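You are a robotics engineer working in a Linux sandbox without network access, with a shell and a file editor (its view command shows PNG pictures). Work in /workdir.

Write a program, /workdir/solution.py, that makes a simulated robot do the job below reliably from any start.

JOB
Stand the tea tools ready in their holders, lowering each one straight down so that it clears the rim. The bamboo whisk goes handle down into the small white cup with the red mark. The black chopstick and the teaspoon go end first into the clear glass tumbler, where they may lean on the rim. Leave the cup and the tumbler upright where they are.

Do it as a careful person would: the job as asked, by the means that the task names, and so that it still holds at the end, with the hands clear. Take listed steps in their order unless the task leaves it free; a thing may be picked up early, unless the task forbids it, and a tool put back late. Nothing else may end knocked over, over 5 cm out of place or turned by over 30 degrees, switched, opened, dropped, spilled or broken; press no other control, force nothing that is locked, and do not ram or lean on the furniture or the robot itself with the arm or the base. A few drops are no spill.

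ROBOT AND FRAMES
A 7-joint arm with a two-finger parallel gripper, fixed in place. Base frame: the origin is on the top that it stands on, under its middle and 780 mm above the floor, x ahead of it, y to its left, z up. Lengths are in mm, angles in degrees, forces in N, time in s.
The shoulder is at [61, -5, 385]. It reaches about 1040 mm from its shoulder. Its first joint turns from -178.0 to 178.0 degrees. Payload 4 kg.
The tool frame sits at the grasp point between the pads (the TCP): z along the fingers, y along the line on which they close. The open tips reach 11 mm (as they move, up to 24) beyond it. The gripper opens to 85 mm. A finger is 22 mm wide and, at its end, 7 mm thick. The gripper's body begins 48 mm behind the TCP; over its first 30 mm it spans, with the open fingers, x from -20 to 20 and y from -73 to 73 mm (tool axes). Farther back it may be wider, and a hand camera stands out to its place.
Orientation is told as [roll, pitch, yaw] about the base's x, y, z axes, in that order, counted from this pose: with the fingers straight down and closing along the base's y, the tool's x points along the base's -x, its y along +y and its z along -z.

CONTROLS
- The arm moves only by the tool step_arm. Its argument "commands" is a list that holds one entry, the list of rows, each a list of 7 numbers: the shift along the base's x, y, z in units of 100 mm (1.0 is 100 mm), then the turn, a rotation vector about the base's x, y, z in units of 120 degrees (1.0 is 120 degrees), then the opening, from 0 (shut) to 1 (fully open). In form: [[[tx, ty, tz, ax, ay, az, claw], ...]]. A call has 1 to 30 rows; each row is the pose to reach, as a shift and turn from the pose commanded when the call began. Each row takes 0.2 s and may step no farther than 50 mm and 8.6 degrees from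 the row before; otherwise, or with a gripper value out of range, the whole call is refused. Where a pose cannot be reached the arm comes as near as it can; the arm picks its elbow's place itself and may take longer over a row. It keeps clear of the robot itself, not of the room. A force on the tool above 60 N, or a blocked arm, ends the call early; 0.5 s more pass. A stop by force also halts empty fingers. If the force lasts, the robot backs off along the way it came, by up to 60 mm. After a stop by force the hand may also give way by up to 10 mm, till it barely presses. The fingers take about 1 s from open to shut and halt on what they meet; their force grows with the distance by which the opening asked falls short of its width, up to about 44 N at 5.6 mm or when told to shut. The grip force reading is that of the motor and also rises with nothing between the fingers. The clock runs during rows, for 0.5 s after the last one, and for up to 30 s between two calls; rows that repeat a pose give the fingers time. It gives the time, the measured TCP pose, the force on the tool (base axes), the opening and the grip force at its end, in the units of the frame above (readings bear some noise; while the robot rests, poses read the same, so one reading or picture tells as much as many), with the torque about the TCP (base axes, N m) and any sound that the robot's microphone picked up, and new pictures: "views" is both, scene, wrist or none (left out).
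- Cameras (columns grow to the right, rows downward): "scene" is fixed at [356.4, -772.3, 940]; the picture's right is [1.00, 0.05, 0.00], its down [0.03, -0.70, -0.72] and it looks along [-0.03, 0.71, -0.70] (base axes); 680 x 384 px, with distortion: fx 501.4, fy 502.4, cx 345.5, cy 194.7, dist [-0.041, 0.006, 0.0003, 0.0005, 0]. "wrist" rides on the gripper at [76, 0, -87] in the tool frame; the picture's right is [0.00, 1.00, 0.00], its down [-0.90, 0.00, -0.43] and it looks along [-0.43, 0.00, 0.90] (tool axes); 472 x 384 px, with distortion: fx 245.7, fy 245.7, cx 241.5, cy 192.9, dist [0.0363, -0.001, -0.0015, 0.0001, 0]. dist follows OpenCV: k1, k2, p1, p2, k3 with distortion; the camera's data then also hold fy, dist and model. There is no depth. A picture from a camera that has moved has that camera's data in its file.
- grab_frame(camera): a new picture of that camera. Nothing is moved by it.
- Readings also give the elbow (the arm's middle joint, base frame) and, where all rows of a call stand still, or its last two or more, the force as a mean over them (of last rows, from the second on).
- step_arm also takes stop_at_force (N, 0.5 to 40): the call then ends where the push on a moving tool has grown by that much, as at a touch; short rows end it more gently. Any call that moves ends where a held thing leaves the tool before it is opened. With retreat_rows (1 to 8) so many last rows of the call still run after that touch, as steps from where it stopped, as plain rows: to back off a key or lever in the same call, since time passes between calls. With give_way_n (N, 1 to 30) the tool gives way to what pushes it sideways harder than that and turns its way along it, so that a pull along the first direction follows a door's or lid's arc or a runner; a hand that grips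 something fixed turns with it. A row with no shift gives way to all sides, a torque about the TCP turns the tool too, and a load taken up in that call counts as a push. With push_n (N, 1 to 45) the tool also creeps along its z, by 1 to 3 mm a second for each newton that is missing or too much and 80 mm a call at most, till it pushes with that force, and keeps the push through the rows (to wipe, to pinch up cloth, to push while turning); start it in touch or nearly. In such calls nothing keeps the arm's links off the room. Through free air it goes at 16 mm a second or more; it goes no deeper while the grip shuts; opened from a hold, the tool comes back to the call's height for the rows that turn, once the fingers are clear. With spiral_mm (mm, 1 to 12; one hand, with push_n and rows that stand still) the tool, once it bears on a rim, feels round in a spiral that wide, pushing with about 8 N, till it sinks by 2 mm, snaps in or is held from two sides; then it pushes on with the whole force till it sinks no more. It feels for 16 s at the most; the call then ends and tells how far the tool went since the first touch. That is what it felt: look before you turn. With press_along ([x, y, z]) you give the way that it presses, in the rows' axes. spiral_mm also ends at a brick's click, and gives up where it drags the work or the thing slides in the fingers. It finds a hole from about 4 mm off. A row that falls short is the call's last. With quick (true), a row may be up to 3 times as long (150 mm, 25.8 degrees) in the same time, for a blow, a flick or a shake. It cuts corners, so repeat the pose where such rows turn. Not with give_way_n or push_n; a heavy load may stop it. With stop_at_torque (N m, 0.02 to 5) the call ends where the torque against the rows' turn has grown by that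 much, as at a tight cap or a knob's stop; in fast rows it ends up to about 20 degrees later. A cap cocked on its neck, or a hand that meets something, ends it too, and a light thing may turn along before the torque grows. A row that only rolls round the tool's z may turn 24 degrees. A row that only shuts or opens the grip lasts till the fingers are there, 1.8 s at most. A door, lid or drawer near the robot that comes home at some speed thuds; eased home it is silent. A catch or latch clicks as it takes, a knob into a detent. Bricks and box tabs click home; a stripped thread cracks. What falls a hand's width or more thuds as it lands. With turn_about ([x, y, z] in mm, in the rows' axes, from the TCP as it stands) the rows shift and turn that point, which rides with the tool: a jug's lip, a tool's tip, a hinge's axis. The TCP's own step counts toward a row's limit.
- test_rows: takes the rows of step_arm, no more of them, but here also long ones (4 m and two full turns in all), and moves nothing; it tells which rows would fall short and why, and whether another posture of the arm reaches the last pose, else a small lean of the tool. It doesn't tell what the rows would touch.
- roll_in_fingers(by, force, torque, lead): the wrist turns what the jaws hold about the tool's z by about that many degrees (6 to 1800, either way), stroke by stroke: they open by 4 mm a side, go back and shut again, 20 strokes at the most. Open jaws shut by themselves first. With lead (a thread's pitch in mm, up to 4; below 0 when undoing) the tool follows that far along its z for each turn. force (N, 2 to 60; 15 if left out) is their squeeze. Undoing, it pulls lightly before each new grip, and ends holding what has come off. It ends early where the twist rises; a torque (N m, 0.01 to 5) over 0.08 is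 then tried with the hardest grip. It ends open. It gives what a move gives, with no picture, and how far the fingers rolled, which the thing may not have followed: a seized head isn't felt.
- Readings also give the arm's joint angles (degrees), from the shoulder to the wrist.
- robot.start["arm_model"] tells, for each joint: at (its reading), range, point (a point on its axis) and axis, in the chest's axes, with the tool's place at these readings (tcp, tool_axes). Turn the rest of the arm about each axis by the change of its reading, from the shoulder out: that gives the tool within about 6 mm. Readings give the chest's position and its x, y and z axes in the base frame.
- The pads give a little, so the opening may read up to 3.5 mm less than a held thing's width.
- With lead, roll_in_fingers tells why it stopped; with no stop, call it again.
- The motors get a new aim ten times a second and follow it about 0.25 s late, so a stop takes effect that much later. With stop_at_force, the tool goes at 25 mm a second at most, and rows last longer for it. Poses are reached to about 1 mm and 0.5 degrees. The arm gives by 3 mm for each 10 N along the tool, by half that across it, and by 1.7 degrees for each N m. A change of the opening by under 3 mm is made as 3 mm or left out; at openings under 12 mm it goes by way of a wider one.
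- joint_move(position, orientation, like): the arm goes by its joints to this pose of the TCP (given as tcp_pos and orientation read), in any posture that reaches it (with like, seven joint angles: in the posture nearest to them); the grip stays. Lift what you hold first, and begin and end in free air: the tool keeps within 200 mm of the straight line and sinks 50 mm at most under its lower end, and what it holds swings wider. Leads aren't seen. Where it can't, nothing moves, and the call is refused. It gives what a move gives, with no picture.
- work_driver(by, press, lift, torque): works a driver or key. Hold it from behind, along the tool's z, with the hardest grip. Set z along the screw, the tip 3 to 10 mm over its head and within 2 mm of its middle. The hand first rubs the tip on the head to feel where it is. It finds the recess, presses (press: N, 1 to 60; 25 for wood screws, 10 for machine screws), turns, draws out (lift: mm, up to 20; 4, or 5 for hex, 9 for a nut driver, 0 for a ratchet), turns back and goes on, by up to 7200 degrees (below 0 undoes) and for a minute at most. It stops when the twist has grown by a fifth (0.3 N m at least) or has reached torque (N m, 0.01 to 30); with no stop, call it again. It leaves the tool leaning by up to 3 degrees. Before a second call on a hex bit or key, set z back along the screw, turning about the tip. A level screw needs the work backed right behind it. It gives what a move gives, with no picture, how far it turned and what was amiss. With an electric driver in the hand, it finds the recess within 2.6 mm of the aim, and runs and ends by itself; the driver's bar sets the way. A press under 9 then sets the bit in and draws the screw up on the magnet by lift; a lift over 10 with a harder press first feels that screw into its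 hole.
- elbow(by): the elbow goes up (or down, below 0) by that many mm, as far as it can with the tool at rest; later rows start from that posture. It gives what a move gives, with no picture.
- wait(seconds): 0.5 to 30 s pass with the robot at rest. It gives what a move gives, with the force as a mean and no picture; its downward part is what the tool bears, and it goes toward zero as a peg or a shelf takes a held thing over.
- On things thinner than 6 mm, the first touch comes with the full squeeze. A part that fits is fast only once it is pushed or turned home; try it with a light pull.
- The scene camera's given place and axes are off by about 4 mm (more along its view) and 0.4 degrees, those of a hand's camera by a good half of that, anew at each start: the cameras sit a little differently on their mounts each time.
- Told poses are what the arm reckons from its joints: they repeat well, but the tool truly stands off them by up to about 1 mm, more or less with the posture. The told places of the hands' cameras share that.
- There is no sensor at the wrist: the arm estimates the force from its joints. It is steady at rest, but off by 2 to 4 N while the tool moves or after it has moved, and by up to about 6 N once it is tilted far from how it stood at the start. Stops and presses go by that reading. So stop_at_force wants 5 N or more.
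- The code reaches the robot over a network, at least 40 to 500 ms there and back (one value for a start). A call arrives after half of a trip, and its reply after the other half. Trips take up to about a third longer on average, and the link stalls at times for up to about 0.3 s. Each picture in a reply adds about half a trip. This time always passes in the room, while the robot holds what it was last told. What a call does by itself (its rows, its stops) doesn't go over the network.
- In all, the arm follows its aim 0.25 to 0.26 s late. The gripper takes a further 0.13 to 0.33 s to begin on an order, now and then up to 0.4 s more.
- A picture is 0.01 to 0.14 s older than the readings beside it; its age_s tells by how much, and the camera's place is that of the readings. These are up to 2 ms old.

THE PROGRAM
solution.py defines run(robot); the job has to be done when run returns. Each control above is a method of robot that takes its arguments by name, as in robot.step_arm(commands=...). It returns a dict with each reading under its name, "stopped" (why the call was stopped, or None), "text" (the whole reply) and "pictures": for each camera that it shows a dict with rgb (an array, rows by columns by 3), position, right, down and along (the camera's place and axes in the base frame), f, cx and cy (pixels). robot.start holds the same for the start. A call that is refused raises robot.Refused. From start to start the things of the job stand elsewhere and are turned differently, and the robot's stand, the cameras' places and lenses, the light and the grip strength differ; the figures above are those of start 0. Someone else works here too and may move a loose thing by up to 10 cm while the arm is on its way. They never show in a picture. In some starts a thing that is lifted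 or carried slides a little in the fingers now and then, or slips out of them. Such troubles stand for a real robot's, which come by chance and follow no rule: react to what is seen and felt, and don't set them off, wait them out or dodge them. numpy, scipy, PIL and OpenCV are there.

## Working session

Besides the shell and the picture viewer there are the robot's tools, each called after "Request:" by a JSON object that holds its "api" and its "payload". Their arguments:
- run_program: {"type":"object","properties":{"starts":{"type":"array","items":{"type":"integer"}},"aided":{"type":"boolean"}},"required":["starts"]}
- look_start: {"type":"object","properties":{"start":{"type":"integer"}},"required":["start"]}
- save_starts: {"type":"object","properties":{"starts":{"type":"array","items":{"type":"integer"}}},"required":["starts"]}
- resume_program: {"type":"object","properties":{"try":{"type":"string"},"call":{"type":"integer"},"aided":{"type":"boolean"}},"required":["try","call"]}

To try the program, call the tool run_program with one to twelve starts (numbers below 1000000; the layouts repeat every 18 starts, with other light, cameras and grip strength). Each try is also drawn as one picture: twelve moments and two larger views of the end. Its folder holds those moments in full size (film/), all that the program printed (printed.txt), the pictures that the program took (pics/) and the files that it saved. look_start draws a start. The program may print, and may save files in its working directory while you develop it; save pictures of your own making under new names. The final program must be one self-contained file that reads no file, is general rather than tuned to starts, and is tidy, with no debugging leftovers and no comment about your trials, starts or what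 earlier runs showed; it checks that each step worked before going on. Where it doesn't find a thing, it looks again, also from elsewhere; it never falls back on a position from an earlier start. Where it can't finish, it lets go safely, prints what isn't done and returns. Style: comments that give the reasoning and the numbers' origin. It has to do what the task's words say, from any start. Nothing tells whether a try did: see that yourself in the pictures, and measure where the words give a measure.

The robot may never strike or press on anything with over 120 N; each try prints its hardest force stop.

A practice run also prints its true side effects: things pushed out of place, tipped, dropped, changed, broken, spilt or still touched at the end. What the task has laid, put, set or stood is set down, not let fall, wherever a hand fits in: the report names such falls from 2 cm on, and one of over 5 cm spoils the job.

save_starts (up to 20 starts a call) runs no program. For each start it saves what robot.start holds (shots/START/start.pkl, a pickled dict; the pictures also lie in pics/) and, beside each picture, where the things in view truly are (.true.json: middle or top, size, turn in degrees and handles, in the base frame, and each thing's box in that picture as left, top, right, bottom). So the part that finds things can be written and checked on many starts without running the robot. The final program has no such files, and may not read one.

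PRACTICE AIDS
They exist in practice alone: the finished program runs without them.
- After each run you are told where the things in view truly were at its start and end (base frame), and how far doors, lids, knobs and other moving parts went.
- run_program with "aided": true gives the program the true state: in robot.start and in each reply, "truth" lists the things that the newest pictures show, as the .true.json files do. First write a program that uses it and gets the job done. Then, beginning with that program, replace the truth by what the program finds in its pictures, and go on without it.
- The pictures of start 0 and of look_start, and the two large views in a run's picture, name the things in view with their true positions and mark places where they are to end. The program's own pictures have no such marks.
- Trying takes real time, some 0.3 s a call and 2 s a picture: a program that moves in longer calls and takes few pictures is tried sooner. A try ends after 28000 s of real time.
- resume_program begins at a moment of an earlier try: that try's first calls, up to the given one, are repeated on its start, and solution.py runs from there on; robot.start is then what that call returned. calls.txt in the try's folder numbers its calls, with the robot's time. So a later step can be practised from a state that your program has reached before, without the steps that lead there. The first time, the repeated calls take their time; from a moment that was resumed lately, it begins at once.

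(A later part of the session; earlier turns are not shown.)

View /workdir/dev/v.png

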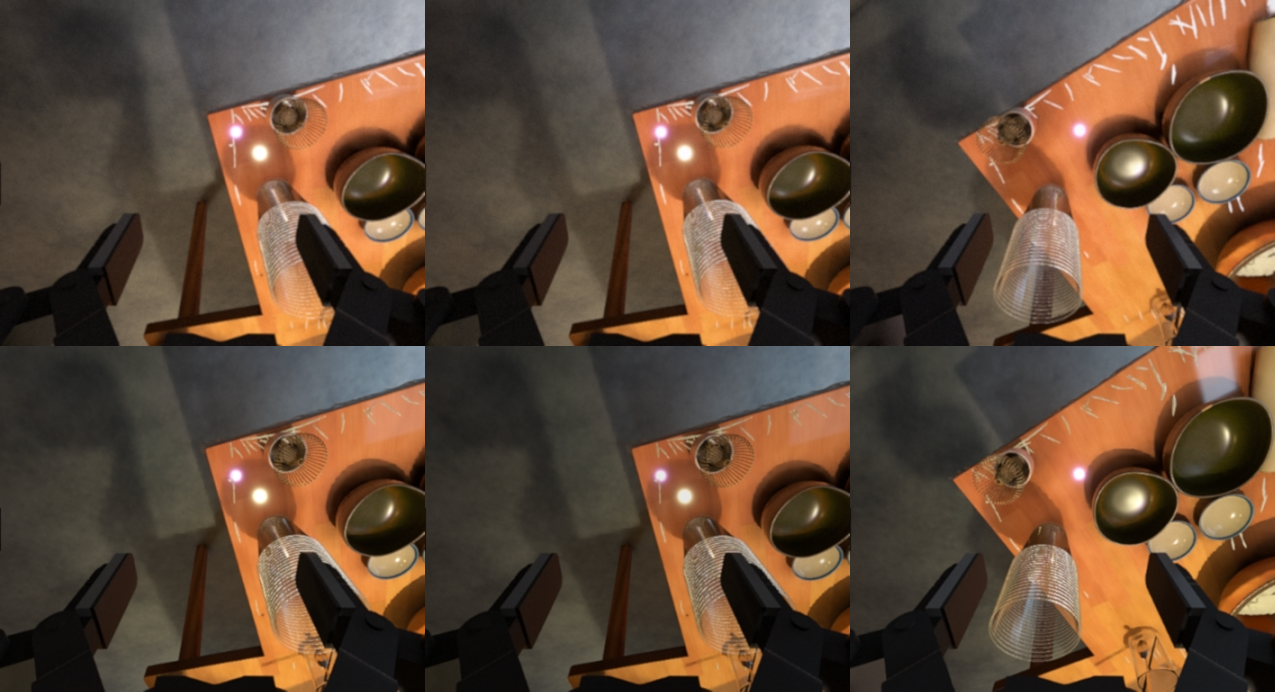

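```bash
cd /workdir; cp solution.py dev/final_036.py; md5sum solution.py
```

```text
9f0bb440a3354aa8ff13da54212f8123  solution.py
```

Request:
{"api": "run_program", "payload": {"starts": [250,251,252,253,254,255,256,257,258,259,260,261]}}

```text
start 250: the program ran to its end; ended at 583 s after 339 calls; force stops 0; side effects: none; picture: runs/036_start250/film.png
truly, at the start (base frame, mm): bamboo whisk middle [503.0, 99.0, 54.0], turned 3.0 degrees; sake cup top [640.0, 301.0, 5.0], turned -44.0 degrees; teaspoon middle [451.0, -42.0, 7.0], turned -24.0 degrees; chopstick middle [339.0, -28.0, 4.0], turned -135.0 degrees; plastic cup middle [574.0, 175.0, 146.0], turned -135.0 degrees; plastic cup middle [574.0, 175.0, 141.0], turned -135.0 degrees; plastic cup middle [574.0, 175.0, 136.0], turned -135.0 degrees; plastic cup middle [574.0, 175.0, 131.0], turned -135.0 degrees; plastic cup middle [574.0, 175.0, 126.0], turned -135.0 degrees; plastic cup middle [574.0, 175.0, 121.0], turned -135.0 degrees; plastic cup middle [574.0, 175.0, 116.0], turned -135.0 degrees; plastic cup middle [574.0, 175.0, 111.0], turned -135.0 degrees; plastic cup middle [574.0, 175.0, 106.0], turned -135.0 degrees; plastic cup middle [574.0, 175.0, 101.0], turned -135.0 degrees; plastic cup middle [574.0, 175.0, 96.0], turned -135.0 degrees; plastic cup middle [574.0, 175.0, 92.0], turned -135.0 degrees
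truly, at the end (base frame, mm): bamboo whisk middle [634.0, 301.0, 59.0], turned 37.0 degrees; sake cup top [640.0, 301.0, 5.0], turned -45.0 degrees; teaspoon middle [347.0, -163.0, 68.0], turned 70.0 degrees; tumbler top [350.0, -151.0, 12.0], turned 60.0 degrees; chopstick middle [311.0, -135.0, 102.0], turned -30.0 degrees; tumbler middle [350.0, -151.0, 46.0], turned 60.0 degrees; steel mixing bowl middle [578.0, -266.0, 49.0], turned -135.0 degrees; plastic glove middle [196.0, -241.0, 2.0], its own corners [[163.0, -123.0, 0.0], [53.0, -215.0, 0.0], [122.0, -340.0, 16.0], [316.0, -269.0, 10.0]], 100% lying open; plastic glove middle [195.0, -252.0, 0.0], its own corners [[141.0, -126.0, 0.0], [49.0, -239.0, 0.0], [126.0, -366.0, 1.0], [329.0, -324.0, 0.0]], 100% lying open; plastic glove middle [383.0, -472.0, 0.0], its own corners [[289.0, -340.0, 0.0], [223.0, -484.0, 1.0], [421.0, -616.0, 0.0], [548.0, -442.0, 0.0]], 100% lying open; plastic glove middle [390.0, -473.0, 1.0], its own corners [[354.0, -334.0, 0.0], [237.0, -448.0, 1.0], [411.0, -614.0, 6.0], [544.0, -462.0, 6.0]], 100% lying open; small dish middle [633.0, -33.0, 12.0], turned -65.0 degrees
truly, parts that move: kettle switch turns from 0 (shut) to 14 (open) degrees: 0 at the start, 0 to 0 on the way, 0 at the end; kettle lid turns from 0 (shut) to 82 (open) degrees: -0 at the start, -0 to -0 on the way, -0 at the end
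The whisk stands in the cup.
The chopstick stands in the tumbler.
The teaspoon stands in the tumbler.

start 251: the program ran to its end; ended at 576 s after 374 calls; force stops 0; side effects: none; picture: runs/036_start251/film.png
truly, at the start (base frame, mm): bamboo whisk middle [510.0, 39.0, 54.0], turned 21.0 degrees; sake cup top [668.0, 348.0, 5.0], turned -36.0 degrees; teaspoon middle [544.0, -21.0, 7.0], turned -135.0 degrees; chopstick middle [375.0, 7.0, 4.0], turned -135.0 degrees; steel mixing bowl middle [613.0, -231.0, 49.0], turned -135.0 degrees; tumbler middle [375.0, -120.0, 46.0], turned 154.0 degrees; small dish middle [669.0, 2.0, 12.0], turned -65.0 degrees; plastic cup middle [609.0, 210.0, 146.0], turned -135.0 degrees; plastic cup middle [609.0, 210.0, 141.0], turned -135.0 degrees; small dish middle [734.0, -61.0, 12.0], turned -135.0 degrees; plastic cup middle [609.0, 210.0, 136.0], turned -135.0 degrees; plastic cup middle [609.0, 210.0, 131.0], turned -135.0 degrees; plastic cup middle [609.0, 210.0, 126.0], turned -135.0 degrees; plastic cup middle [609.0, 210.0, 121.0], turned -135.0 degrees; plastic cup middle [609.0, 210.0, 116.0], turned -135.0 degrees; plastic cup middle [609.0, 210.0, 111.0], turned -135.0 degrees
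truly, at the end (base frame, mm): bamboo whisk middle [666.0, 350.0, 59.0], turned 21.0 degrees; sake cup top [668.0, 348.0, 5.0], turned -36.0 degrees; teaspoon middle [383.0, -109.0, 68.0], turned -120.0 degrees; tumbler top [375.0, -120.0, 12.0], turned 154.0 degrees; chopstick middle [341.0, -98.0, 103.0], turned -29.0 degrees; tumbler middle [375.0, -120.0, 46.0], turned 154.0 degrees; steel mixing bowl middle [613.0, -231.0, 49.0], turned -135.0 degrees; plastic glove middle [231.0, -205.0, 2.0], its own corners [[198.0, -88.0, 0.0], [88.0, -180.0, 0.0], [157.0, -305.0, 16.0], [351.0, -234.0, 10.0]], 100% lying open; plastic glove middle [230.0, -217.0, 0.0], its own corners [[176.0, -90.0, 0.0], [84.0, -204.0, 0.0], [162.0, -331.0, 1.0], [365.0, -288.0, 0.0]], 100% lying open; plastic glove middle [419.0, -437.0, 0.0], its own corners [[324.0, -304.0, 0.0], [258.0, -449.0, 1.0], [456.0, -580.0, 0.0], [583.0, -407.0, 0.0]], 100% lying open; plastic glove middle [425.0, -438.0, 1.0], its own corners [[390.0, -299.0, 0.0], [272.0, -413.0, 1.0], [446.0, -579.0, 6.0], [579.0, -427.0, 6.0]], 100% lying open; small dish middle [669.0, 2.0, 12.0], turned -65.0 degrees; small dish middle [734.0, -61.0, 12.0], turned -135.0 degrees
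truly, parts that move: kettle switch turns from 0 (shut) to 14 (open) degrees: 0 at the start, 0 to 0 on the way, 0 at the end; kettle lid turns from 0 (shut) to 82 (open) degrees: -0 at the start, -0 to -0 on the way, -0 at the end
The chopstick needs another attempt: it seems to have been moved.
The whisk stands in the cup.
The chopstick stands in the tumbler.
The teaspoon stands in the tumbler.

start 252: the program ran to its end; ended at 419 s after 336 calls; force stops 0; side effects: none; picture: runs/036_start252/film.png
truly, at the start (base frame, mm): bamboo whisk middle [510.0, 42.0, 54.0], turned 111.0 degrees; sake cup top [485.0, 163.0, 5.0], turned 129.0 degrees; teaspoon middle [544.0, -21.0, 7.0], turned -135.0 degrees; chopstick middle [375.0, 7.0, 4.0], turned -135.0 degrees; plastic cup middle [609.0, 210.0, 146.0], turned -135.0 degrees; plastic cup middle [609.0, 210.0, 141.0], turned -135.0 degrees; plastic cup middle [609.0, 210.0, 136.0], turned -135.0 degrees; plastic cup middle [609.0, 210.0, 131.0], turned -135.0 degrees; plastic cup middle [609.0, 210.0, 126.0], turned -135.0 degrees; plastic cup middle [609.0, 210.0, 121.0], turned -135.0 degrees; plastic cup middle [609.0, 210.0, 116.0], turned -135.0 degrees; plastic cup middle [609.0, 210.0, 111.0], turned -135.0 degrees; plastic cup middle [609.0, 210.0, 106.0], turned -135.0 degrees; plastic cup middle [609.0, 210.0, 101.0], turned -135.0 degrees; plastic cup middle [609.0, 210.0, 96.0], turned -135.0 degrees; plastic cup middle [609.0, 210.0, 92.0], turned -135.0 degrees
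truly, at the end (base frame, mm): bamboo whisk middle [484.0, 165.0, 59.0], turned 86.0 degrees; sake cup top [485.0, 163.0, 5.0], turned 129.0 degrees; teaspoon middle [376.0, -82.0, 67.0], turned -119.0 degrees; tumbler top [370.0, -93.0, 12.0], turned -149.0 degrees; chopstick middle [334.0, -72.0, 102.0], turned -28.0 degrees; tumbler middle [370.0, -93.0, 46.0], turned -149.0 degrees; small cup middle [485.0, 163.0, 23.0], turned 129.0 degrees; plastic cup middle [609.0, 210.0, 146.0], turned -135.0 degrees; plastic cup middle [609.0, 210.0, 141.0], turned -135.0 degrees; plastic cup middle [609.0, 210.0, 136.0], turned -135.0 degrees; plastic cup middle [609.0, 210.0, 131.0], turned -135.0 degrees; plastic cup middle [609.0, 210.0, 126.0], turned -135.0 degrees; plastic cup middle [609.0, 210.0, 121.0], turned -135.0 degrees; plastic cup middle [609.0, 210.0, 116.0], turned -135.0 degrees; plastic cup middle [609.0, 210.0, 111.0], turned -135.0 degrees; plastic cup middle [609.0, 210.0, 106.0], turned -135.0 degrees
truly, parts that move: kettle switch turns from 0 (shut) to 14 (open) degrees: 0 at the start, 0 to 0 on the way, 0 at the end; kettle lid turns from 0 (shut) to 82 (open) degrees: -0 at the start, -0 to -0 on the way, -0 at the end
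The whisk stands in the cup.
The chopstick stands in the tumbler.
The teaspoon stands in the tumbler.

start 253: the program ran to its end; ended at 449 s after 330 calls; force stops 0; side effects: none; picture: runs/036_start253/film.png
truly, at the start (base frame, mm): bamboo whisk middle [508.0, 6.0, 54.0], turned 150.0 degrees; sake cup top [450.0, 135.0, 5.0], turned 134.0 degrees; teaspoon middle [460.0, -57.0, 7.0], turned -37.0 degrees; tumbler top [370.0, -190.0, 12.0], turned -141.0 degrees; chopstick middle [339.0, -28.0, 4.0], turned -135.0 degrees; steel mixing bowl middle [578.0, -266.0, 49.0], turned -135.0 degrees; tumbler middle [370.0, -190.0, 46.0], turned -141.0 degrees; plastic glove middle [390.0, -473.0, 1.0], its own corners [[354.0, -334.0, 0.0], [237.0, -449.0, 1.0], [411.0, -615.0, 6.0], [544.0, -462.0, 6.0]], 100% lying open; plastic glove middle [383.0, -472.0, 0.0], its own corners [[289.0, -340.0, 0.0], [223.0, -484.0, 1.0], [420.0, -616.0, 0.0], [547.0, -442.0, 0.0]], 100% lying open; small dish middle [698.0, -96.0, 12.0], turned -135.0 degrees; small dish middle [633.0, -33.0, 12.0], turned -65.0 degrees; plastic glove middle [196.0, -241.0, 2.0], its own corners [[163.0, -123.0, 0.0], [53.0, -215.0, 0.0], [121.0, -340.0, 16.0], [316.0, -269.0, 10.0]], 100% lying open; plastic glove middle [195.0, -252.0, 0.0], its own corners [[141.0, -126.0, 0.0], [49.0, -239.0, 0.0], [126.0, -366.0, 1.0], [329.0, -324.0, 0.0]], 100% lying open; tea bowl middle [685.0, 69.0, 30.0], turned -135.0 degrees; tea bowl middle [787.0, -3.0, 30.0], turned -135.0 degrees
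truly, at the end (base frame, mm): bamboo whisk middle [450.0, 139.0, 59.0], turned 127.0 degrees; sake cup top [450.0, 135.0, 5.0], turned 134.0 degrees; teaspoon middle [371.0, -176.0, 68.0], turned -119.0 degrees; tumbler top [370.0, -190.0, 12.0], turned -141.0 degrees; chopstick middle [329.0, -180.0, 103.0], turned -26.0 degrees; tumbler middle [370.0, -190.0, 46.0], turned -141.0 degrees; plastic glove middle [196.0, -241.0, 2.0], its own corners [[163.0, -123.0, 0.0], [53.0, -215.0, 0.0], [121.0, -340.0, 16.0], [316.0, -269.0, 10.0]], 100% lying open; plastic glove middle [195.0, -252.0, 0.0], its own corners [[141.0, -126.0, 0.0], [49.0, -239.0, 0.0], [126.0, -366.0, 1.0], [329.0, -324.0, 0.0]], 100% lying open; small cup middle [450.0, 135.0, 23.0], turned 134.0 degrees; steel mixing bowl middle [578.0, -266.0, 49.0], turned -135.0 degrees; plastic cup middle [574.0, 175.0, 146.0], turned -135.0 degrees; plastic cup middle [574.0, 175.0, 141.0], turned -135.0 degrees; plastic cup middle [574.0, 175.0, 136.0], turned -135.0 degrees; plastic cup middle [574.0, 175.0, 131.0], turned -135.0 degrees; plastic cup middle [574.0, 175.0, 126.0], turned -135.0 degrees; small dish middle [633.0, -33.0, 12.0], turned -65.0 degrees
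truly, parts that move: kettle lid turns from 0 (shut) to 82 (open) degrees: -0 at the start, -0 to -0 on the way, -0 at the end; kettle switch turns from 0 (shut) to 14 (open) degrees: 0 at the start, 0 to 0 on the way, 0 at the end
The whisk stands in the cup.
The chopstick stands in the tumbler.
The teaspoon stands in the tumbler.

start 254: the program ran to its end; ended at 468 s after 342 calls; force stops 0; side effects: none; picture: runs/036_start254/film.png
truly, at the start (base frame, mm): bamboo whisk middle [512.0, 68.0, 54.0], turned 44.0 degrees; sake cup top [833.0, 115.0, 5.0], turned -12.0 degrees; teaspoon middle [458.0, -29.0, 7.0], turned 170.0 degrees; chopstick middle [339.0, -28.0, 4.0], turned -135.0 degrees; steel mixing bowl middle [578.0, -266.0, 49.0], turned -135.0 degrees; small dish middle [698.0, -96.0, 12.0], turned -135.0 degrees; small dish middle [633.0, -33.0, 12.0], turned -65.0 degrees; tumbler middle [371.0, -125.0, 46.0], turned 153.0 degrees; tea bowl middle [787.0, -3.0, 30.0], turned -135.0 degrees; tea bowl middle [685.0, 69.0, 30.0], turned -135.0 degrees; plastic glove middle [390.0, -473.0, 1.0], its own corners [[354.0, -334.0, 0.0], [237.0, -448.0, 1.0], [411.0, -614.0, 6.0], [544.0, -462.0, 6.0]], 100% lying open; plastic glove middle [383.0, -472.0, 0.0], its own corners [[289.0, -340.0, 0.0], [223.0, -484.0, 1.0], [421.0, -616.0, 0.0], [548.0, -442.0, 0.0]], 100% lying open; rolled cloth middle [861.0, -82.0, 15.0], its own corners [[937.0, -57.0, 13.0], [806.0, -146.0, 11.0], [797.0, -123.0, 2.0], [925.0, -33.0, 2.0]], 14% lying open; plastic cup middle [574.0, 175.0, 146.0], turned -135.0 degrees; plastic cup middle [574.0, 175.0, 141.0], turned -135.0 degrees; plastic cup middle [574.0, 175.0, 136.0], turned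 -135.0 degrees
truly, at the end (base frame, mm): bamboo whisk middle [833.0, 116.0, 59.0], turned -16.0 degrees; sake cup top [833.0, 115.0, 5.0], turned -12.0 degrees; teaspoon middle [388.0, -98.0, 79.0], turned -123.0 degrees; tumbler top [371.0, -125.0, 12.0], turned 153.0 degrees; chopstick middle [335.0, -106.0, 103.0], turned -31.0 degrees; tumbler middle [371.0, -125.0, 46.0], turned 153.0 degrees; steel mixing bowl middle [578.0, -266.0, 49.0], turned -135.0 degrees; small dish middle [633.0, -33.0, 12.0], turned -65.0 degrees; plastic glove middle [196.0, -241.0, 2.0], its own corners [[163.0, -123.0, 0.0], [53.0, -215.0, 0.0], [122.0, -340.0, 16.0], [316.0, -269.0, 10.0]], 100% lying open; plastic glove middle [195.0, -252.0, 0.0], its own corners [[141.0, -126.0, 0.0], [49.0, -239.0, 0.0], [126.0, -366.0, 1.0], [329.0, -324.0, 0.0]], 100% lying open; plastic cup middle [574.0, 175.0, 146.0], turned -135.0 degrees; small dish middle [698.0, -96.0, 12.0], turned -135.0 degrees; plastic cup middle [574.0, 175.0, 141.0], turned -135.0 degrees; plastic cup middle [574.0, 175.0, 136.0], turned -135.0 degrees; plastic cup middle [574.0, 175.0, 131.0], turned -135.0 degrees; plastic cup middle [574.0, 175.0, 126.0], turned -135.0 degrees
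truly, parts that move: kettle lid turns from 0 (shut) to 82 (open) degrees: -0 at the start, -0 to -0 on the way, -0 at the end; kettle switch turns from 0 (shut) to 14 (open) degrees: 0 at the start, 0 to 0 on the way, 0 at the end
The whisk stands in the cup.
The chopstick stands in the tumbler.
The teaspoon stands in the tumbler.

start 255: the program ran to its end; ended at 589 s after 408 calls; force stops 0; side effects: none; picture: runs/036_start255/film.png
truly, at the start (base frame, mm): bamboo whisk middle [497.0, 46.0, 54.0], turned 41.0 degrees; sake cup top [737.0, 274.0, 5.0], turned 154.0 degrees; teaspoon middle [474.0, -53.0, 7.0], turned 122.0 degrees; tumbler top [401.0, -134.0, 12.0], turned -163.0 degrees; chopstick middle [368.0, 21.0, 4.0], turned -130.0 degrees; plastic cup middle [609.0, 210.0, 146.0], turned -135.0 degrees; plastic cup middle [609.0, 210.0, 141.0], turned -135.0 degrees; plastic cup middle [609.0, 210.0, 136.0], turned -135.0 degrees; plastic cup middle [609.0, 210.0, 131.0], turned -135.0 degrees; plastic cup middle [609.0, 210.0, 126.0], turned -135.0 degrees; plastic cup middle [609.0, 210.0, 121.0], turned -135.0 degrees; plastic cup middle [609.0, 210.0, 116.0], turned -135.0 degrees; plastic cup middle [609.0, 210.0, 111.0], turned -135.0 degrees; plastic cup middle [609.0, 210.0, 106.0], turned -135.0 degrees; plastic cup middle [609.0, 210.0, 101.0], turned -135.0 degrees; plastic cup middle [609.0, 210.0, 96.0], turned -135.0 degrees
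truly, at the end (base frame, mm): bamboo whisk middle [735.0, 275.0, 59.0], turned 42.0 degrees; sake cup top [737.0, 274.0, 5.0], turned 154.0 degrees; teaspoon middle [395.0, -145.0, 67.0], turned 56.0 degrees; tumbler top [401.0, -134.0, 12.0], turned -163.0 degrees; chopstick middle [364.0, -115.0, 103.0], turned -31.0 degrees; tumbler middle [401.0, -134.0, 46.0], turned -163.0 degrees; plastic glove middle [231.0, -205.0, 2.0], its own corners [[198.0, -88.0, 0.0], [88.0, -180.0, 0.0], [157.0, -305.0, 16.0], [351.0, -233.0, 10.0]], 100% lying open; plastic glove middle [230.0, -217.0, 0.0], its own corners [[176.0, -90.0, 0.0], [84.0, -204.0, 0.0], [162.0, -331.0, 1.0], [365.0, -288.0, 0.0]], 100% lying open; plastic glove middle [419.0, -437.0, 0.0], its own corners [[324.0, -304.0, 0.0], [258.0, -449.0, 1.0], [456.0, -580.0, 0.0], [583.0, -407.0, 0.0]], 100% lying open; plastic glove middle [425.0, -438.0, 1.0], its own corners [[390.0, -299.0, 0.0], [272.0, -413.0, 1.0], [446.0, -579.0, 6.0], [580.0, -427.0, 6.0]], 100% lying open; steel mixing bowl middle [613.0, -231.0, 49.0], turned -135.0 degrees; kettle lid middle [209.0, -641.0, 215.0], turned to -0.0 degrees (shut 0.0, open 82.0); kitchen scale middle [25.0, -421.0, 9.0], turned -132.0 degrees
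truly, parts that move: kettle lid turns from 0 (shut) to 82 (open) degrees: -0 at the start, -0 to -0 on the way, -0 at the end; kettle switch turns from 0 (shut) to 14 (open) degrees: 0 at the start, 0 to 0 on the way, 0 at the end
The whisk needs another attempt: it seems to have been moved.
The whisk stands in the cup.
The chopstick stands in the tumbler.
The teaspoon stands in the tumbler.

start 256: the program ran to its end; ended at 477 s after 340 calls; force stops 0; side effects: none; picture: runs/036_start256/film.png
truly, at the start (base frame, mm): bamboo whisk middle [382.0, -269.0, 54.0], turned 6.0 degrees; sake cup top [669.0, -316.0, 5.0], turned -93.0 degrees; teaspoon middle [320.0, -400.0, 7.0], turned 180.0 degrees; chopstick middle [133.0, -211.0, 4.0], turned 78.0 degrees; plastic cup middle [529.0, -282.0, 146.0], turned 180.0 degrees; plastic cup middle [529.0, -282.0, 141.0], turned 180.0 degrees; plastic cup middle [529.0, -282.0, 136.0], turned 180.0 degrees; plastic cup middle [529.0, -282.0, 131.0], turned 180.0 degrees; plastic cup middle [529.0, -282.0, 126.0], turned 180.0 degrees; plastic cup middle [529.0, -282.0, 121.0], turned 180.0 degrees; plastic cup middle [529.0, -282.0, 116.0], turned 180.0 degrees; plastic cup middle [529.0, -282.0, 111.0], turned 180.0 degrees; plastic cup middle [529.0, -282.0, 106.0], turned 180.0 degrees; plastic cup middle [529.0, -282.0, 101.0], turned 180.0 degrees; plastic cup middle [529.0, -282.0, 96.0], turned 180.0 degrees; plastic cup middle [529.0, -282.0, 92.0], turned 180.0 degrees
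truly, at the end (base frame, mm): bamboo whisk middle [671.0, -316.0, 59.0], turned 6.0 degrees; sake cup top [669.0, -316.0, 5.0], turned -93.0 degrees; teaspoon middle [288.0, -270.0, 79.0], turned -150.0 degrees; tumbler top [260.0, -286.0, 12.0], turned 174.0 degrees; chopstick middle [239.0, -250.0, 102.0], turned -60.0 degrees; tumbler middle [260.0, -286.0, 46.0], turned 174.0 degrees; plastic cup middle [529.0, -282.0, 146.0], turned 180.0 degrees; plastic cup middle [529.0, -282.0, 141.0], turned 180.0 degrees; plastic cup middle [529.0, -282.0, 136.0], turned 180.0 degrees; plastic cup middle [529.0, -282.0, 131.0], turned 180.0 degrees; plastic cup middle [529.0, -282.0, 126.0], turned 180.0 degrees; plastic cup middle [529.0, -282.0, 121.0], turned 180.0 degrees; plastic cup middle [529.0, -282.0, 116.0], turned 180.0 degrees; plastic cup middle [529.0, -282.0, 111.0], turned 180.0 degrees; plastic cup middle [529.0, -282.0, 106.0], turned 180.0 degrees; plastic cup middle [529.0, -282.0, 101.0], turned 180.0 degrees
The whisk stands in the cup.
The chopstick stands in the tumbler.
The teaspoon stands in the tumbler.

start 257: the program ran to its end; ended at 559 s after 409 calls; force stops 0; side effects: none; picture: runs/036_start257/film.png
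truly, at the start (base frame, mm): bamboo whisk middle [477.0, 96.0, 54.0], turned -159.0 degrees; sake cup top [721.0, 217.0, 5.0], turned -90.0 degrees; teaspoon middle [426.0, -112.0, 7.0], turned -45.0 degrees; chopstick middle [342.0, -58.0, 4.0], turned -135.0 degrees; steel mixing bowl middle [578.0, -266.0, 49.0], turned -135.0 degrees; plastic glove middle [383.0, -472.0, 0.0], its own corners [[289.0, -340.0, 0.0], [223.0, -484.0, 1.0], [421.0, -616.0, 0.0], [548.0, -442.0, 0.0]], 100% lying open; plastic glove middle [390.0, -473.0, 1.0], its own corners [[354.0, -334.0, 0.0], [237.0, -448.0, 1.0], [411.0, -614.0, 6.0], [544.0, -462.0, 6.0]], 100% lying open; tumbler middle [355.0, -155.0, 46.0], turned 126.0 degrees; plastic glove middle [196.0, -241.0, 2.0], its own corners [[163.0, -123.0, 0.0], [53.0, -215.0, 0.0], [122.0, -340.0, 16.0], [316.0, -269.0, 10.0]], 100% lying open; plastic glove middle [195.0, -252.0, 0.0], its own corners [[141.0, -126.0, 0.0], [49.0, -239.0, 0.0], [126.0, -366.0, 1.0], [329.0, -324.0, 0.0]], 100% lying open; kettle lid middle [173.0, -676.0, 215.0], turned to -0.0 degrees (shut 0.0, open 82.0); small dish middle [633.0, -33.0, 12.0], turned -65.0 degrees; small dish middle [698.0, -96.0, 12.0], turned -135.0 degrees
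truly, at the end (base frame, mm): bamboo whisk middle [724.0, 216.0, 59.0], turned 170.0 degrees; sake cup top [721.0, 217.0, 5.0], turned -90.0 degrees; teaspoon middle [361.0, -142.0, 69.0], turned -137.0 degrees; tumbler top [355.0, -155.0, 12.0], turned 126.0 degrees; chopstick middle [314.0, -148.0, 103.0], turned -20.0 degrees; tumbler middle [355.0, -155.0, 46.0], turned 126.0 degrees; steel mixing bowl middle [578.0, -266.0, 49.0], turned -135.0 degrees; plastic glove middle [196.0, -241.0, 2.0], its own corners [[163.0, -123.0, 0.0], [53.0, -215.0, 0.0], [122.0, -340.0, 16.0], [316.0, -269.0, 10.0]], 100% lying open; plastic glove middle [195.0, -252.0, 0.0], its own corners [[141.0, -126.0, 0.0], [49.0, -239.0, 0.0], [126.0, -366.0, 1.0], [329.0, -324.0, 0.0]], 100% lying open; plastic glove middle [383.0, -472.0, 0.0], its own corners [[289.0, -340.0, 0.0], [223.0, -484.0, 1.0], [421.0, -616.0, 0.0], [548.0, -442.0, 0.0]], 100% lying open; plastic glove middle [390.0, -473.0, 1.0], its own corners [[354.0, -334.0, 0.0], [237.0, -448.0, 1.0], [411.0, -614.0, 6.0], [544.0, -462.0, 6.0]], 100% lying open; small dish middle [633.0, -33.0, 12.0], turned -65.0 degrees; small dish middle [698.0, -96.0, 12.0], turned -135.0 degrees
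truly, parts that move: kettle lid turns from 0 (shut) to 82 (open) degrees: -0 at the start, -0 to -0 on the way, -0 at the end; kettle switch turns from 0 (shut) to 14 (open) degrees: 0 at the start, 0 to 0 on the way, 0 at the end
The teaspoon needs another attempt: it seems to have been moved.
The whisk stands in the cup.
The chopstick stands in the tumbler.
The teaspoon stands in the tumbler.

start 258: the program ran to its end; ended at 554 s after 421 calls; force stops 0; side effects: none; picture: runs/036_start258/film.png
truly, at the start (base frame, mm): bamboo whisk middle [479.0, 9.0, 54.0], turned -19.0 degrees; sake cup top [765.0, 174.0, 5.0], turned -88.0 degrees; teaspoon middle [416.0, -73.0, 7.0], turned -42.0 degrees; tumbler top [357.0, -155.0, 12.0], turned -66.0 degrees; chopstick middle [337.0, -2.0, 4.0], turned -142.0 degrees; plastic cup middle [574.0, 175.0, 146.0], turned -135.0 degrees; plastic cup middle [574.0, 175.0, 141.0], turned -135.0 degrees; plastic cup middle [574.0, 175.0, 136.0], turned -135.0 degrees; plastic cup middle [574.0, 175.0, 131.0], turned -135.0 degrees; plastic cup middle [574.0, 175.0, 126.0], turned -135.0 degrees; plastic cup middle [574.0, 175.0, 121.0], turned -135.0 degrees; plastic cup middle [574.0, 175.0, 116.0], turned -135.0 degrees; plastic cup middle [574.0, 175.0, 111.0], turned -135.0 degrees; plastic cup middle [574.0, 175.0, 106.0], turned -135.0 degrees; plastic cup middle [574.0, 175.0, 101.0], turned -135.0 degrees; plastic cup middle [574.0, 175.0, 96.0], turned -135.0 degrees
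truly, at the end (base frame, mm): bamboo whisk middle [762.0, 178.0, 59.0], turned -11.0 degrees; sake cup top [765.0, 174.0, 5.0], turned -88.0 degrees; teaspoon middle [373.0, -126.0, 80.0], turned -123.0 degrees; tumbler top [357.0, -155.0, 12.0], turned -66.0 degrees; chopstick middle [392.0, -176.0, 104.0], turned 152.0 degrees; tumbler middle [357.0, -155.0, 46.0], turned -66.0 degrees; plastic glove middle [196.0, -241.0, 2.0], its own corners [[163.0, -123.0, 0.0], [53.0, -215.0, 0.0], [122.0, -340.0, 16.0], [316.0, -269.0, 10.0]], 100% lying open; plastic glove middle [195.0, -252.0, 0.0], its own corners [[141.0, -126.0, 0.0], [49.0, -239.0, 0.0], [126.0, -366.0, 1.0], [329.0, -324.0, 0.0]], 100% lying open; steel mixing bowl middle [578.0, -266.0, 49.0], turned -135.0 degrees; plastic glove middle [383.0, -472.0, 0.0], its own corners [[289.0, -340.0, 0.0], [223.0, -484.0, 1.0], [421.0, -616.0, 0.0], [548.0, -442.0, 0.0]], 100% lying open; plastic glove middle [390.0, -473.0, 1.0], its own corners [[354.0, -334.0, 0.0], [237.0, -448.0, 1.0], [411.0, -614.0, 6.0], [544.0, -462.0, 6.0]], 100% lying open
truly, parts that move: kettle lid turns from 0 (shut) to 82 (open) degrees: -0 at the start, -0 to -0 on the way, -0 at the end; kettle switch turns from 0 (shut) to 14 (open) degrees: 0 at the start, 0 to 0 on the way, 0 at the end
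The whisk needs another attempt: it seems to have been moved.
The whisk stands in the cup.
The chopstick stands in the tumbler.
The teaspoon stands in the tumbler.

start 259: the program ran to its end; ended at 574 s after 419 calls; force stops 0; side effects: none; picture: runs/036_start259/film.png
truly, at the start (base frame, mm): bamboo whisk middle [526.0, 109.0, 54.0], turned -101.0 degrees; sake cup top [649.0, 310.0, 5.0], turned -45.0 degrees; teaspoon middle [544.0, -21.0, 7.0], turned -135.0 degrees; chopstick middle [375.0, 7.0, 4.0], turned -135.0 degrees; plastic cup middle [609.0, 210.0, 146.0], turned -135.0 degrees; plastic cup middle [609.0, 210.0, 141.0], turned -135.0 degrees; plastic cup middle [609.0, 210.0, 136.0], turned -135.0 degrees; plastic cup middle [609.0, 210.0, 131.0], turned -135.0 degrees; plastic cup middle [609.0, 210.0, 126.0], turned -135.0 degrees; plastic cup middle [609.0, 210.0, 121.0], turned -135.0 degrees; plastic cup middle [609.0, 210.0, 116.0], turned -135.0 degrees; plastic cup middle [609.0, 210.0, 111.0], turned -135.0 degrees; plastic cup middle [609.0, 210.0, 106.0], turned -135.0 degrees; plastic cup middle [609.0, 210.0, 101.0], turned -135.0 degrees; plastic cup middle [609.0, 210.0, 96.0], turned -135.0 degrees; plastic cup middle [609.0, 210.0, 92.0], turned -135.0 degrees
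truly, at the end (base frame, mm): bamboo whisk middle [645.0, 319.0, 59.0], turned -75.0 degrees; teaspoon middle [398.0, -115.0, 67.0], turned -118.0 degrees; tumbler top [392.0, -127.0, 12.0], turned 73.0 degrees; chopstick middle [361.0, -100.0, 104.0], turned -32.0 degrees; tumbler middle [392.0, -127.0, 46.0], turned 73.0 degrees; steel mixing bowl middle [613.0, -231.0, 49.0], turned -135.0 degrees; plastic glove middle [231.0, -205.0, 2.0], its own corners [[198.0, -88.0, 0.0], [88.0, -180.0, 0.0], [157.0, -305.0, 16.0], [351.0, -233.0, 10.0]], 100% lying open; plastic glove middle [230.0, -217.0, 0.0], its own corners [[176.0, -90.0, 0.0], [84.0, -204.0, 0.0], [162.0, -331.0, 1.0], [365.0, -288.0, 0.0]], 100% lying open; small dish middle [669.0, 3.0, 12.0], turned -65.0 degrees; small dish middle [734.0, -61.0, 12.0], turned -135.0 degrees; plastic cup middle [609.0, 210.0, 146.0], turned -135.0 degrees; plastic cup middle [609.0, 210.0, 141.0], turned -135.0 degrees; plastic cup middle [609.0, 210.0, 136.0], turned -135.0 degrees; plastic cup middle [609.0, 210.0, 131.0], turned -135.0 degrees; plastic cup middle [609.0, 210.0, 126.0], turned -135.0 degrees; plastic cup middle [609.0, 210.0, 121.0], turned -135.0 degrees
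truly, parts that move: kettle switch turns from 0 (shut) to 14 (open) degrees: 0 at the start, 0 to 0 on the way, 0 at the end; kettle lid turns from 0 (shut) to 82 (open) degrees: -0 at the start, -0 to -0 on the way, -0 at the end
The whisk needs another attempt: it seems to have been moved.
The chopstick needs another attempt: the move ended early (stopped in row 6: the held thing left the tool; the commanded pose is now the measured one).
The whisk stands in the cup.
The chopstick stands in the tumbler.
The teaspoon stands in the tumbler.

start 260: the program ran to its end; ended at 715 s after 466 calls; force stops 0; side effects: none; picture: runs/036_start260/film.png
truly, at the start (base frame, mm): bamboo whisk middle [499.0, 100.0, 54.0], turned 94.0 degrees; sake cup top [700.0, 256.0, 5.0], turned 24.0 degrees; teaspoon middle [509.0, -57.0, 7.0], turned -135.0 degrees; tumbler top [368.0, -168.0, 12.0], turned 64.0 degrees; chopstick middle [325.0, -6.0, 4.0], turned 38.0 degrees; steel mixing bowl middle [578.0, -266.0, 49.0], turned -135.0 degrees; tumbler middle [368.0, -168.0, 46.0], turned 64.0 degrees; small dish middle [698.0, -96.0, 12.0], turned -135.0 degrees; small dish middle [633.0, -33.0, 12.0], turned -65.0 degrees; plastic glove middle [390.0, -473.0, 1.0], its own corners [[354.0, -334.0, 0.0], [237.0, -449.0, 1.0], [411.0, -615.0, 6.0], [544.0, -462.0, 6.0]], 100% lying open; plastic glove middle [383.0, -472.0, 0.0], its own corners [[289.0, -340.0, 0.0], [223.0, -484.0, 1.0], [420.0, -616.0, 0.0], [547.0, -442.0, 0.0]], 100% lying open; plastic glove middle [196.0, -241.0, 2.0], its own corners [[163.0, -123.0, 0.0], [53.0, -215.0, 0.0], [121.0, -340.0, 16.0], [316.0, -269.0, 10.0]], 100% lying open; plastic glove middle [195.0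, -252.0, 0.0], its own corners [[141.0, -126.0, 0.0], [49.0, -239.0, 0.0], [126.0, -366.0, 1.0], [329.0, -324.0, 0.0]], 100% lying open
truly, at the end (base frame, mm): bamboo whisk middle [699.0, 258.0, 59.0], turned -128.0 degrees; sake cup top [700.0, 256.0, 5.0], turned 24.0 degrees; teaspoon middle [377.0, -158.0, 68.0], turned -126.0 degrees; tumbler top [368.0, -168.0, 12.0], turned 64.0 degrees; chopstick middle [334.0, -143.0, 104.0], turned 150.0 degrees; tumbler middle [368.0, -168.0, 46.0], turned 64.0 degrees; steel mixing bowl middle [578.0, -266.0, 49.0], turned -135.0 degrees; plastic glove middle [196.0, -241.0, 2.0], its own corners [[163.0, -123.0, 0.0], [53.0, -215.0, 0.0], [121.0, -340.0, 16.0], [316.0, -269.0, 10.0]], 100% lying open; plastic glove middle [195.0, -252.0, 0.0], its own corners [[141.0, -126.0, 0.0], [49.0, -239.0, 0.0], [126.0, -366.0, 1.0], [329.0, -324.0, 0.0]], 100% lying open; plastic glove middle [383.0, -472.0, 0.0], its own corners [[289.0, -340.0, 0.0], [223.0, -484.0, 1.0], [420.0, -616.0, 0.0], [547.0, -442.0, 0.0]], 100% lying open; plastic glove middle [390.0, -473.0, 1.0], its own corners [[354.0, -334.0, 0.0], [237.0, -449.0, 1.0], [411.0, -615.0, 6.0], [544.0, -462.0, 6.0]], 100% lying open; small dish middle [633.0, -33.0, 12.0], turned -65.0 degrees; small dish middle [698.0, -96.0, 12.0], turned -135.0 degrees
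truly, parts that move: kettle lid turns from 0 (shut) to 82 (open) degrees: -0 at the start, -0 to -0 on the way, -0 at the end; kettle switch turns from 0 (shut) to 14 (open) degrees: 0 at the start, 0 to 0 on the way, 0 at the end
The whisk needs another attempt: it seems to have been moved.
The whisk needs another attempt: the move ended early (stopped in row 3: the held thing left the tool; the commanded pose is now the measured one).
The whisk stands in the cup.
The chopstick stands in the tumbler.
The teaspoon stands in the tumbler.

start 261: the program ran to its end; ended at 508 s after 340 calls; force stops 0; side effects: none; picture: runs/036_start261/film.png
truly, at the start (base frame, mm): bamboo whisk middle [491.0, 108.0, 54.0], turned -26.0 degrees; sake cup top [740.0, 213.0, 5.0], turned -145.0 degrees; teaspoon middle [502.0, -14.0, 7.0], turned -122.0 degrees; chopstick middle [339.0, -28.0, 4.0], turned -135.0 degrees; plastic cup middle [574.0, 175.0, 146.0], turned -135.0 degrees; plastic cup middle [574.0, 175.0, 141.0], turned -135.0 degrees; plastic cup middle [574.0, 175.0, 136.0], turned -135.0 degrees; plastic cup middle [574.0, 175.0, 131.0], turned -135.0 degrees; plastic cup middle [574.0, 175.0, 126.0], turned -135.0 degrees; plastic cup middle [574.0, 175.0, 121.0], turned -135.0 degrees; plastic cup middle [574.0, 175.0, 116.0], turned -135.0 degrees; plastic cup middle [574.0, 175.0, 111.0], turned -135.0 degrees; plastic cup middle [574.0, 175.0, 106.0], turned -135.0 degrees; plastic cup middle [574.0, 175.0, 101.0], turned -135.0 degrees; plastic cup middle [574.0, 175.0, 96.0], turned -135.0 degrees; plastic cup middle [574.0, 175.0, 92.0], turned -135.0 degrees
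truly, at the end (base frame, mm): bamboo whisk middle [739.0, 214.0, 59.0], turned -11.0 degrees; sake cup top [740.0, 213.0, 5.0], turned -145.0 degrees; teaspoon middle [421.0, -92.0, 79.0], turned -121.0 degrees; tumbler top [405.0, -119.0, 12.0], turned 149.0 degrees; chopstick middle [368.0, -101.0, 102.0], turned -30.0 degrees; tumbler middle [405.0, -119.0, 46.0], turned 149.0 degrees; plastic glove middle [196.0, -241.0, 2.0], its own corners [[163.0, -123.0, 0.0], [53.0, -215.0, 0.0], [122.0, -340.0, 16.0], [316.0, -269.0, 10.0]], 100% lying open; plastic glove middle [195.0, -252.0, 0.0], its own corners [[141.0, -126.0, 0.0], [49.0, -239.0, 0.0], [126.0, -366.0, 1.0], [329.0, -324.0, 0.0]], 100% lying open; steel mixing bowl middle [578.0, -266.0, 49.0], turned -135.0 degrees; plastic glove middle [383.0, -472.0, 0.0], its own corners [[289.0, -340.0, 0.0], [223.0, -484.0, 1.0], [421.0, -616.0, 0.0], [548.0, -442.0, 0.0]], 100% lying open; plastic glove middle [390.0, -473.0, 1.0], its own corners [[354.0, -334.0, 0.0], [237.0, -448.0, 1.0], [411.0, -614.0, 6.0], [544.0, -462.0, 6.0]], 100% lying open; small dish middle [633.0, -33.0, 12.0], turned -65.0 degrees
truly, parts that move: kettle switch turns from 0 (shut) to 14 (open) degrees: 0 at the start, 0 to 0 on the way, 0 at the end; kettle lid turns from 0 (shut) to 82 (open) degrees: -0 at the start, -0 to -0 on the way, -0 at the end
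The whisk stands in the cup.
The chopstick stands in the tumbler.
The teaspoon stands in the tumbler.
```

View /workdir/runs/036_start260/film.png

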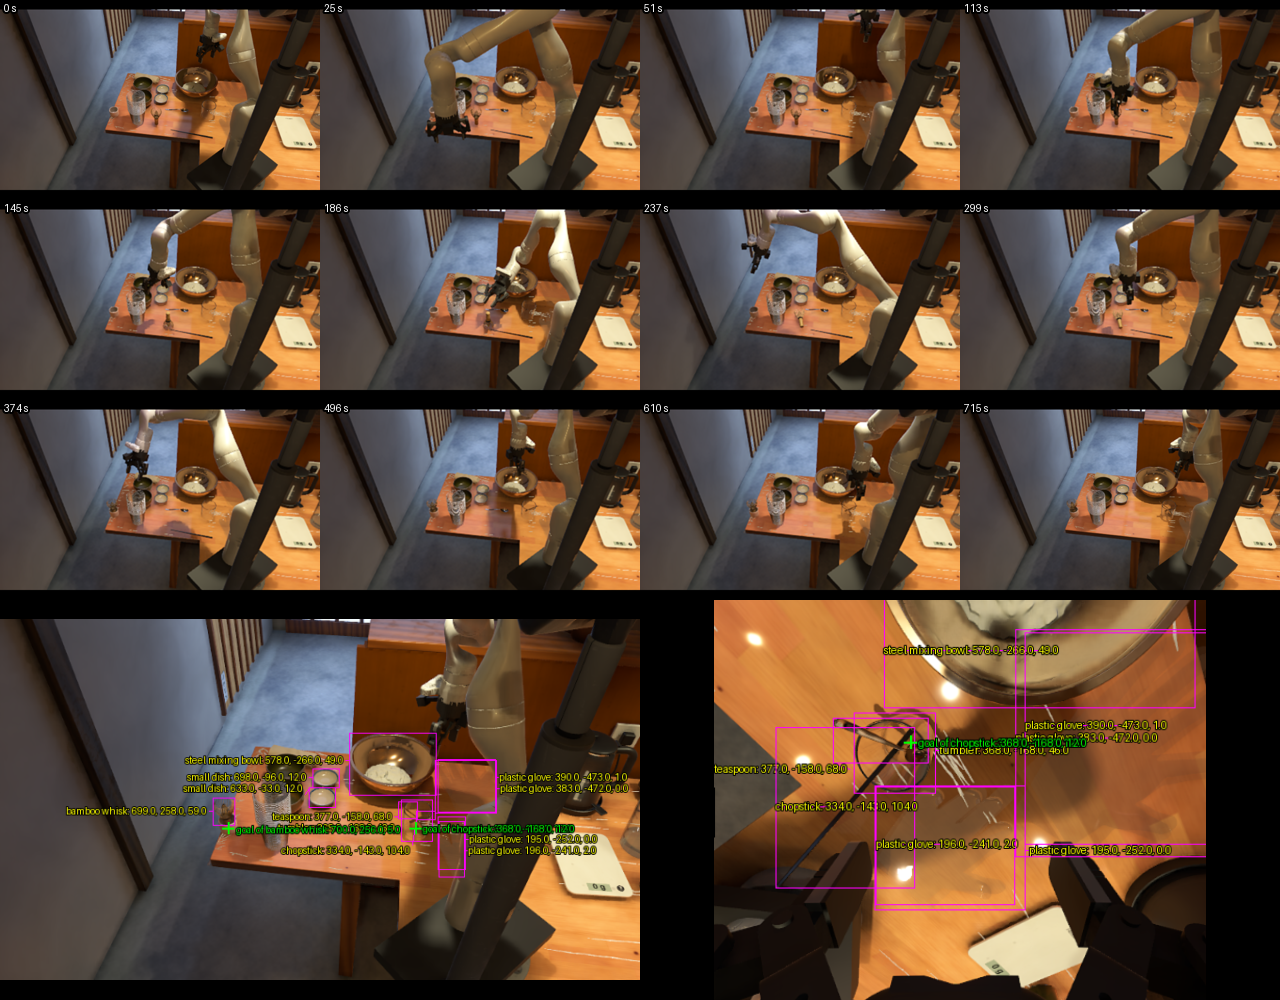

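```bash
cd /workdir; for s in 259 260; do echo == $s; grep -n -i "stop\|left" runs/036_start$s/calls.txt | cut -c1-220 | head; done; head -5 runs/036_start260/calls.txt | cut -c1-200
```

```text
== 259
== 260
1 1.4 s elbow
2 1.7 s test_rows
3 4.8 s step_arm
4 5.1 s grab_frame
5 6.4 s elbow
```

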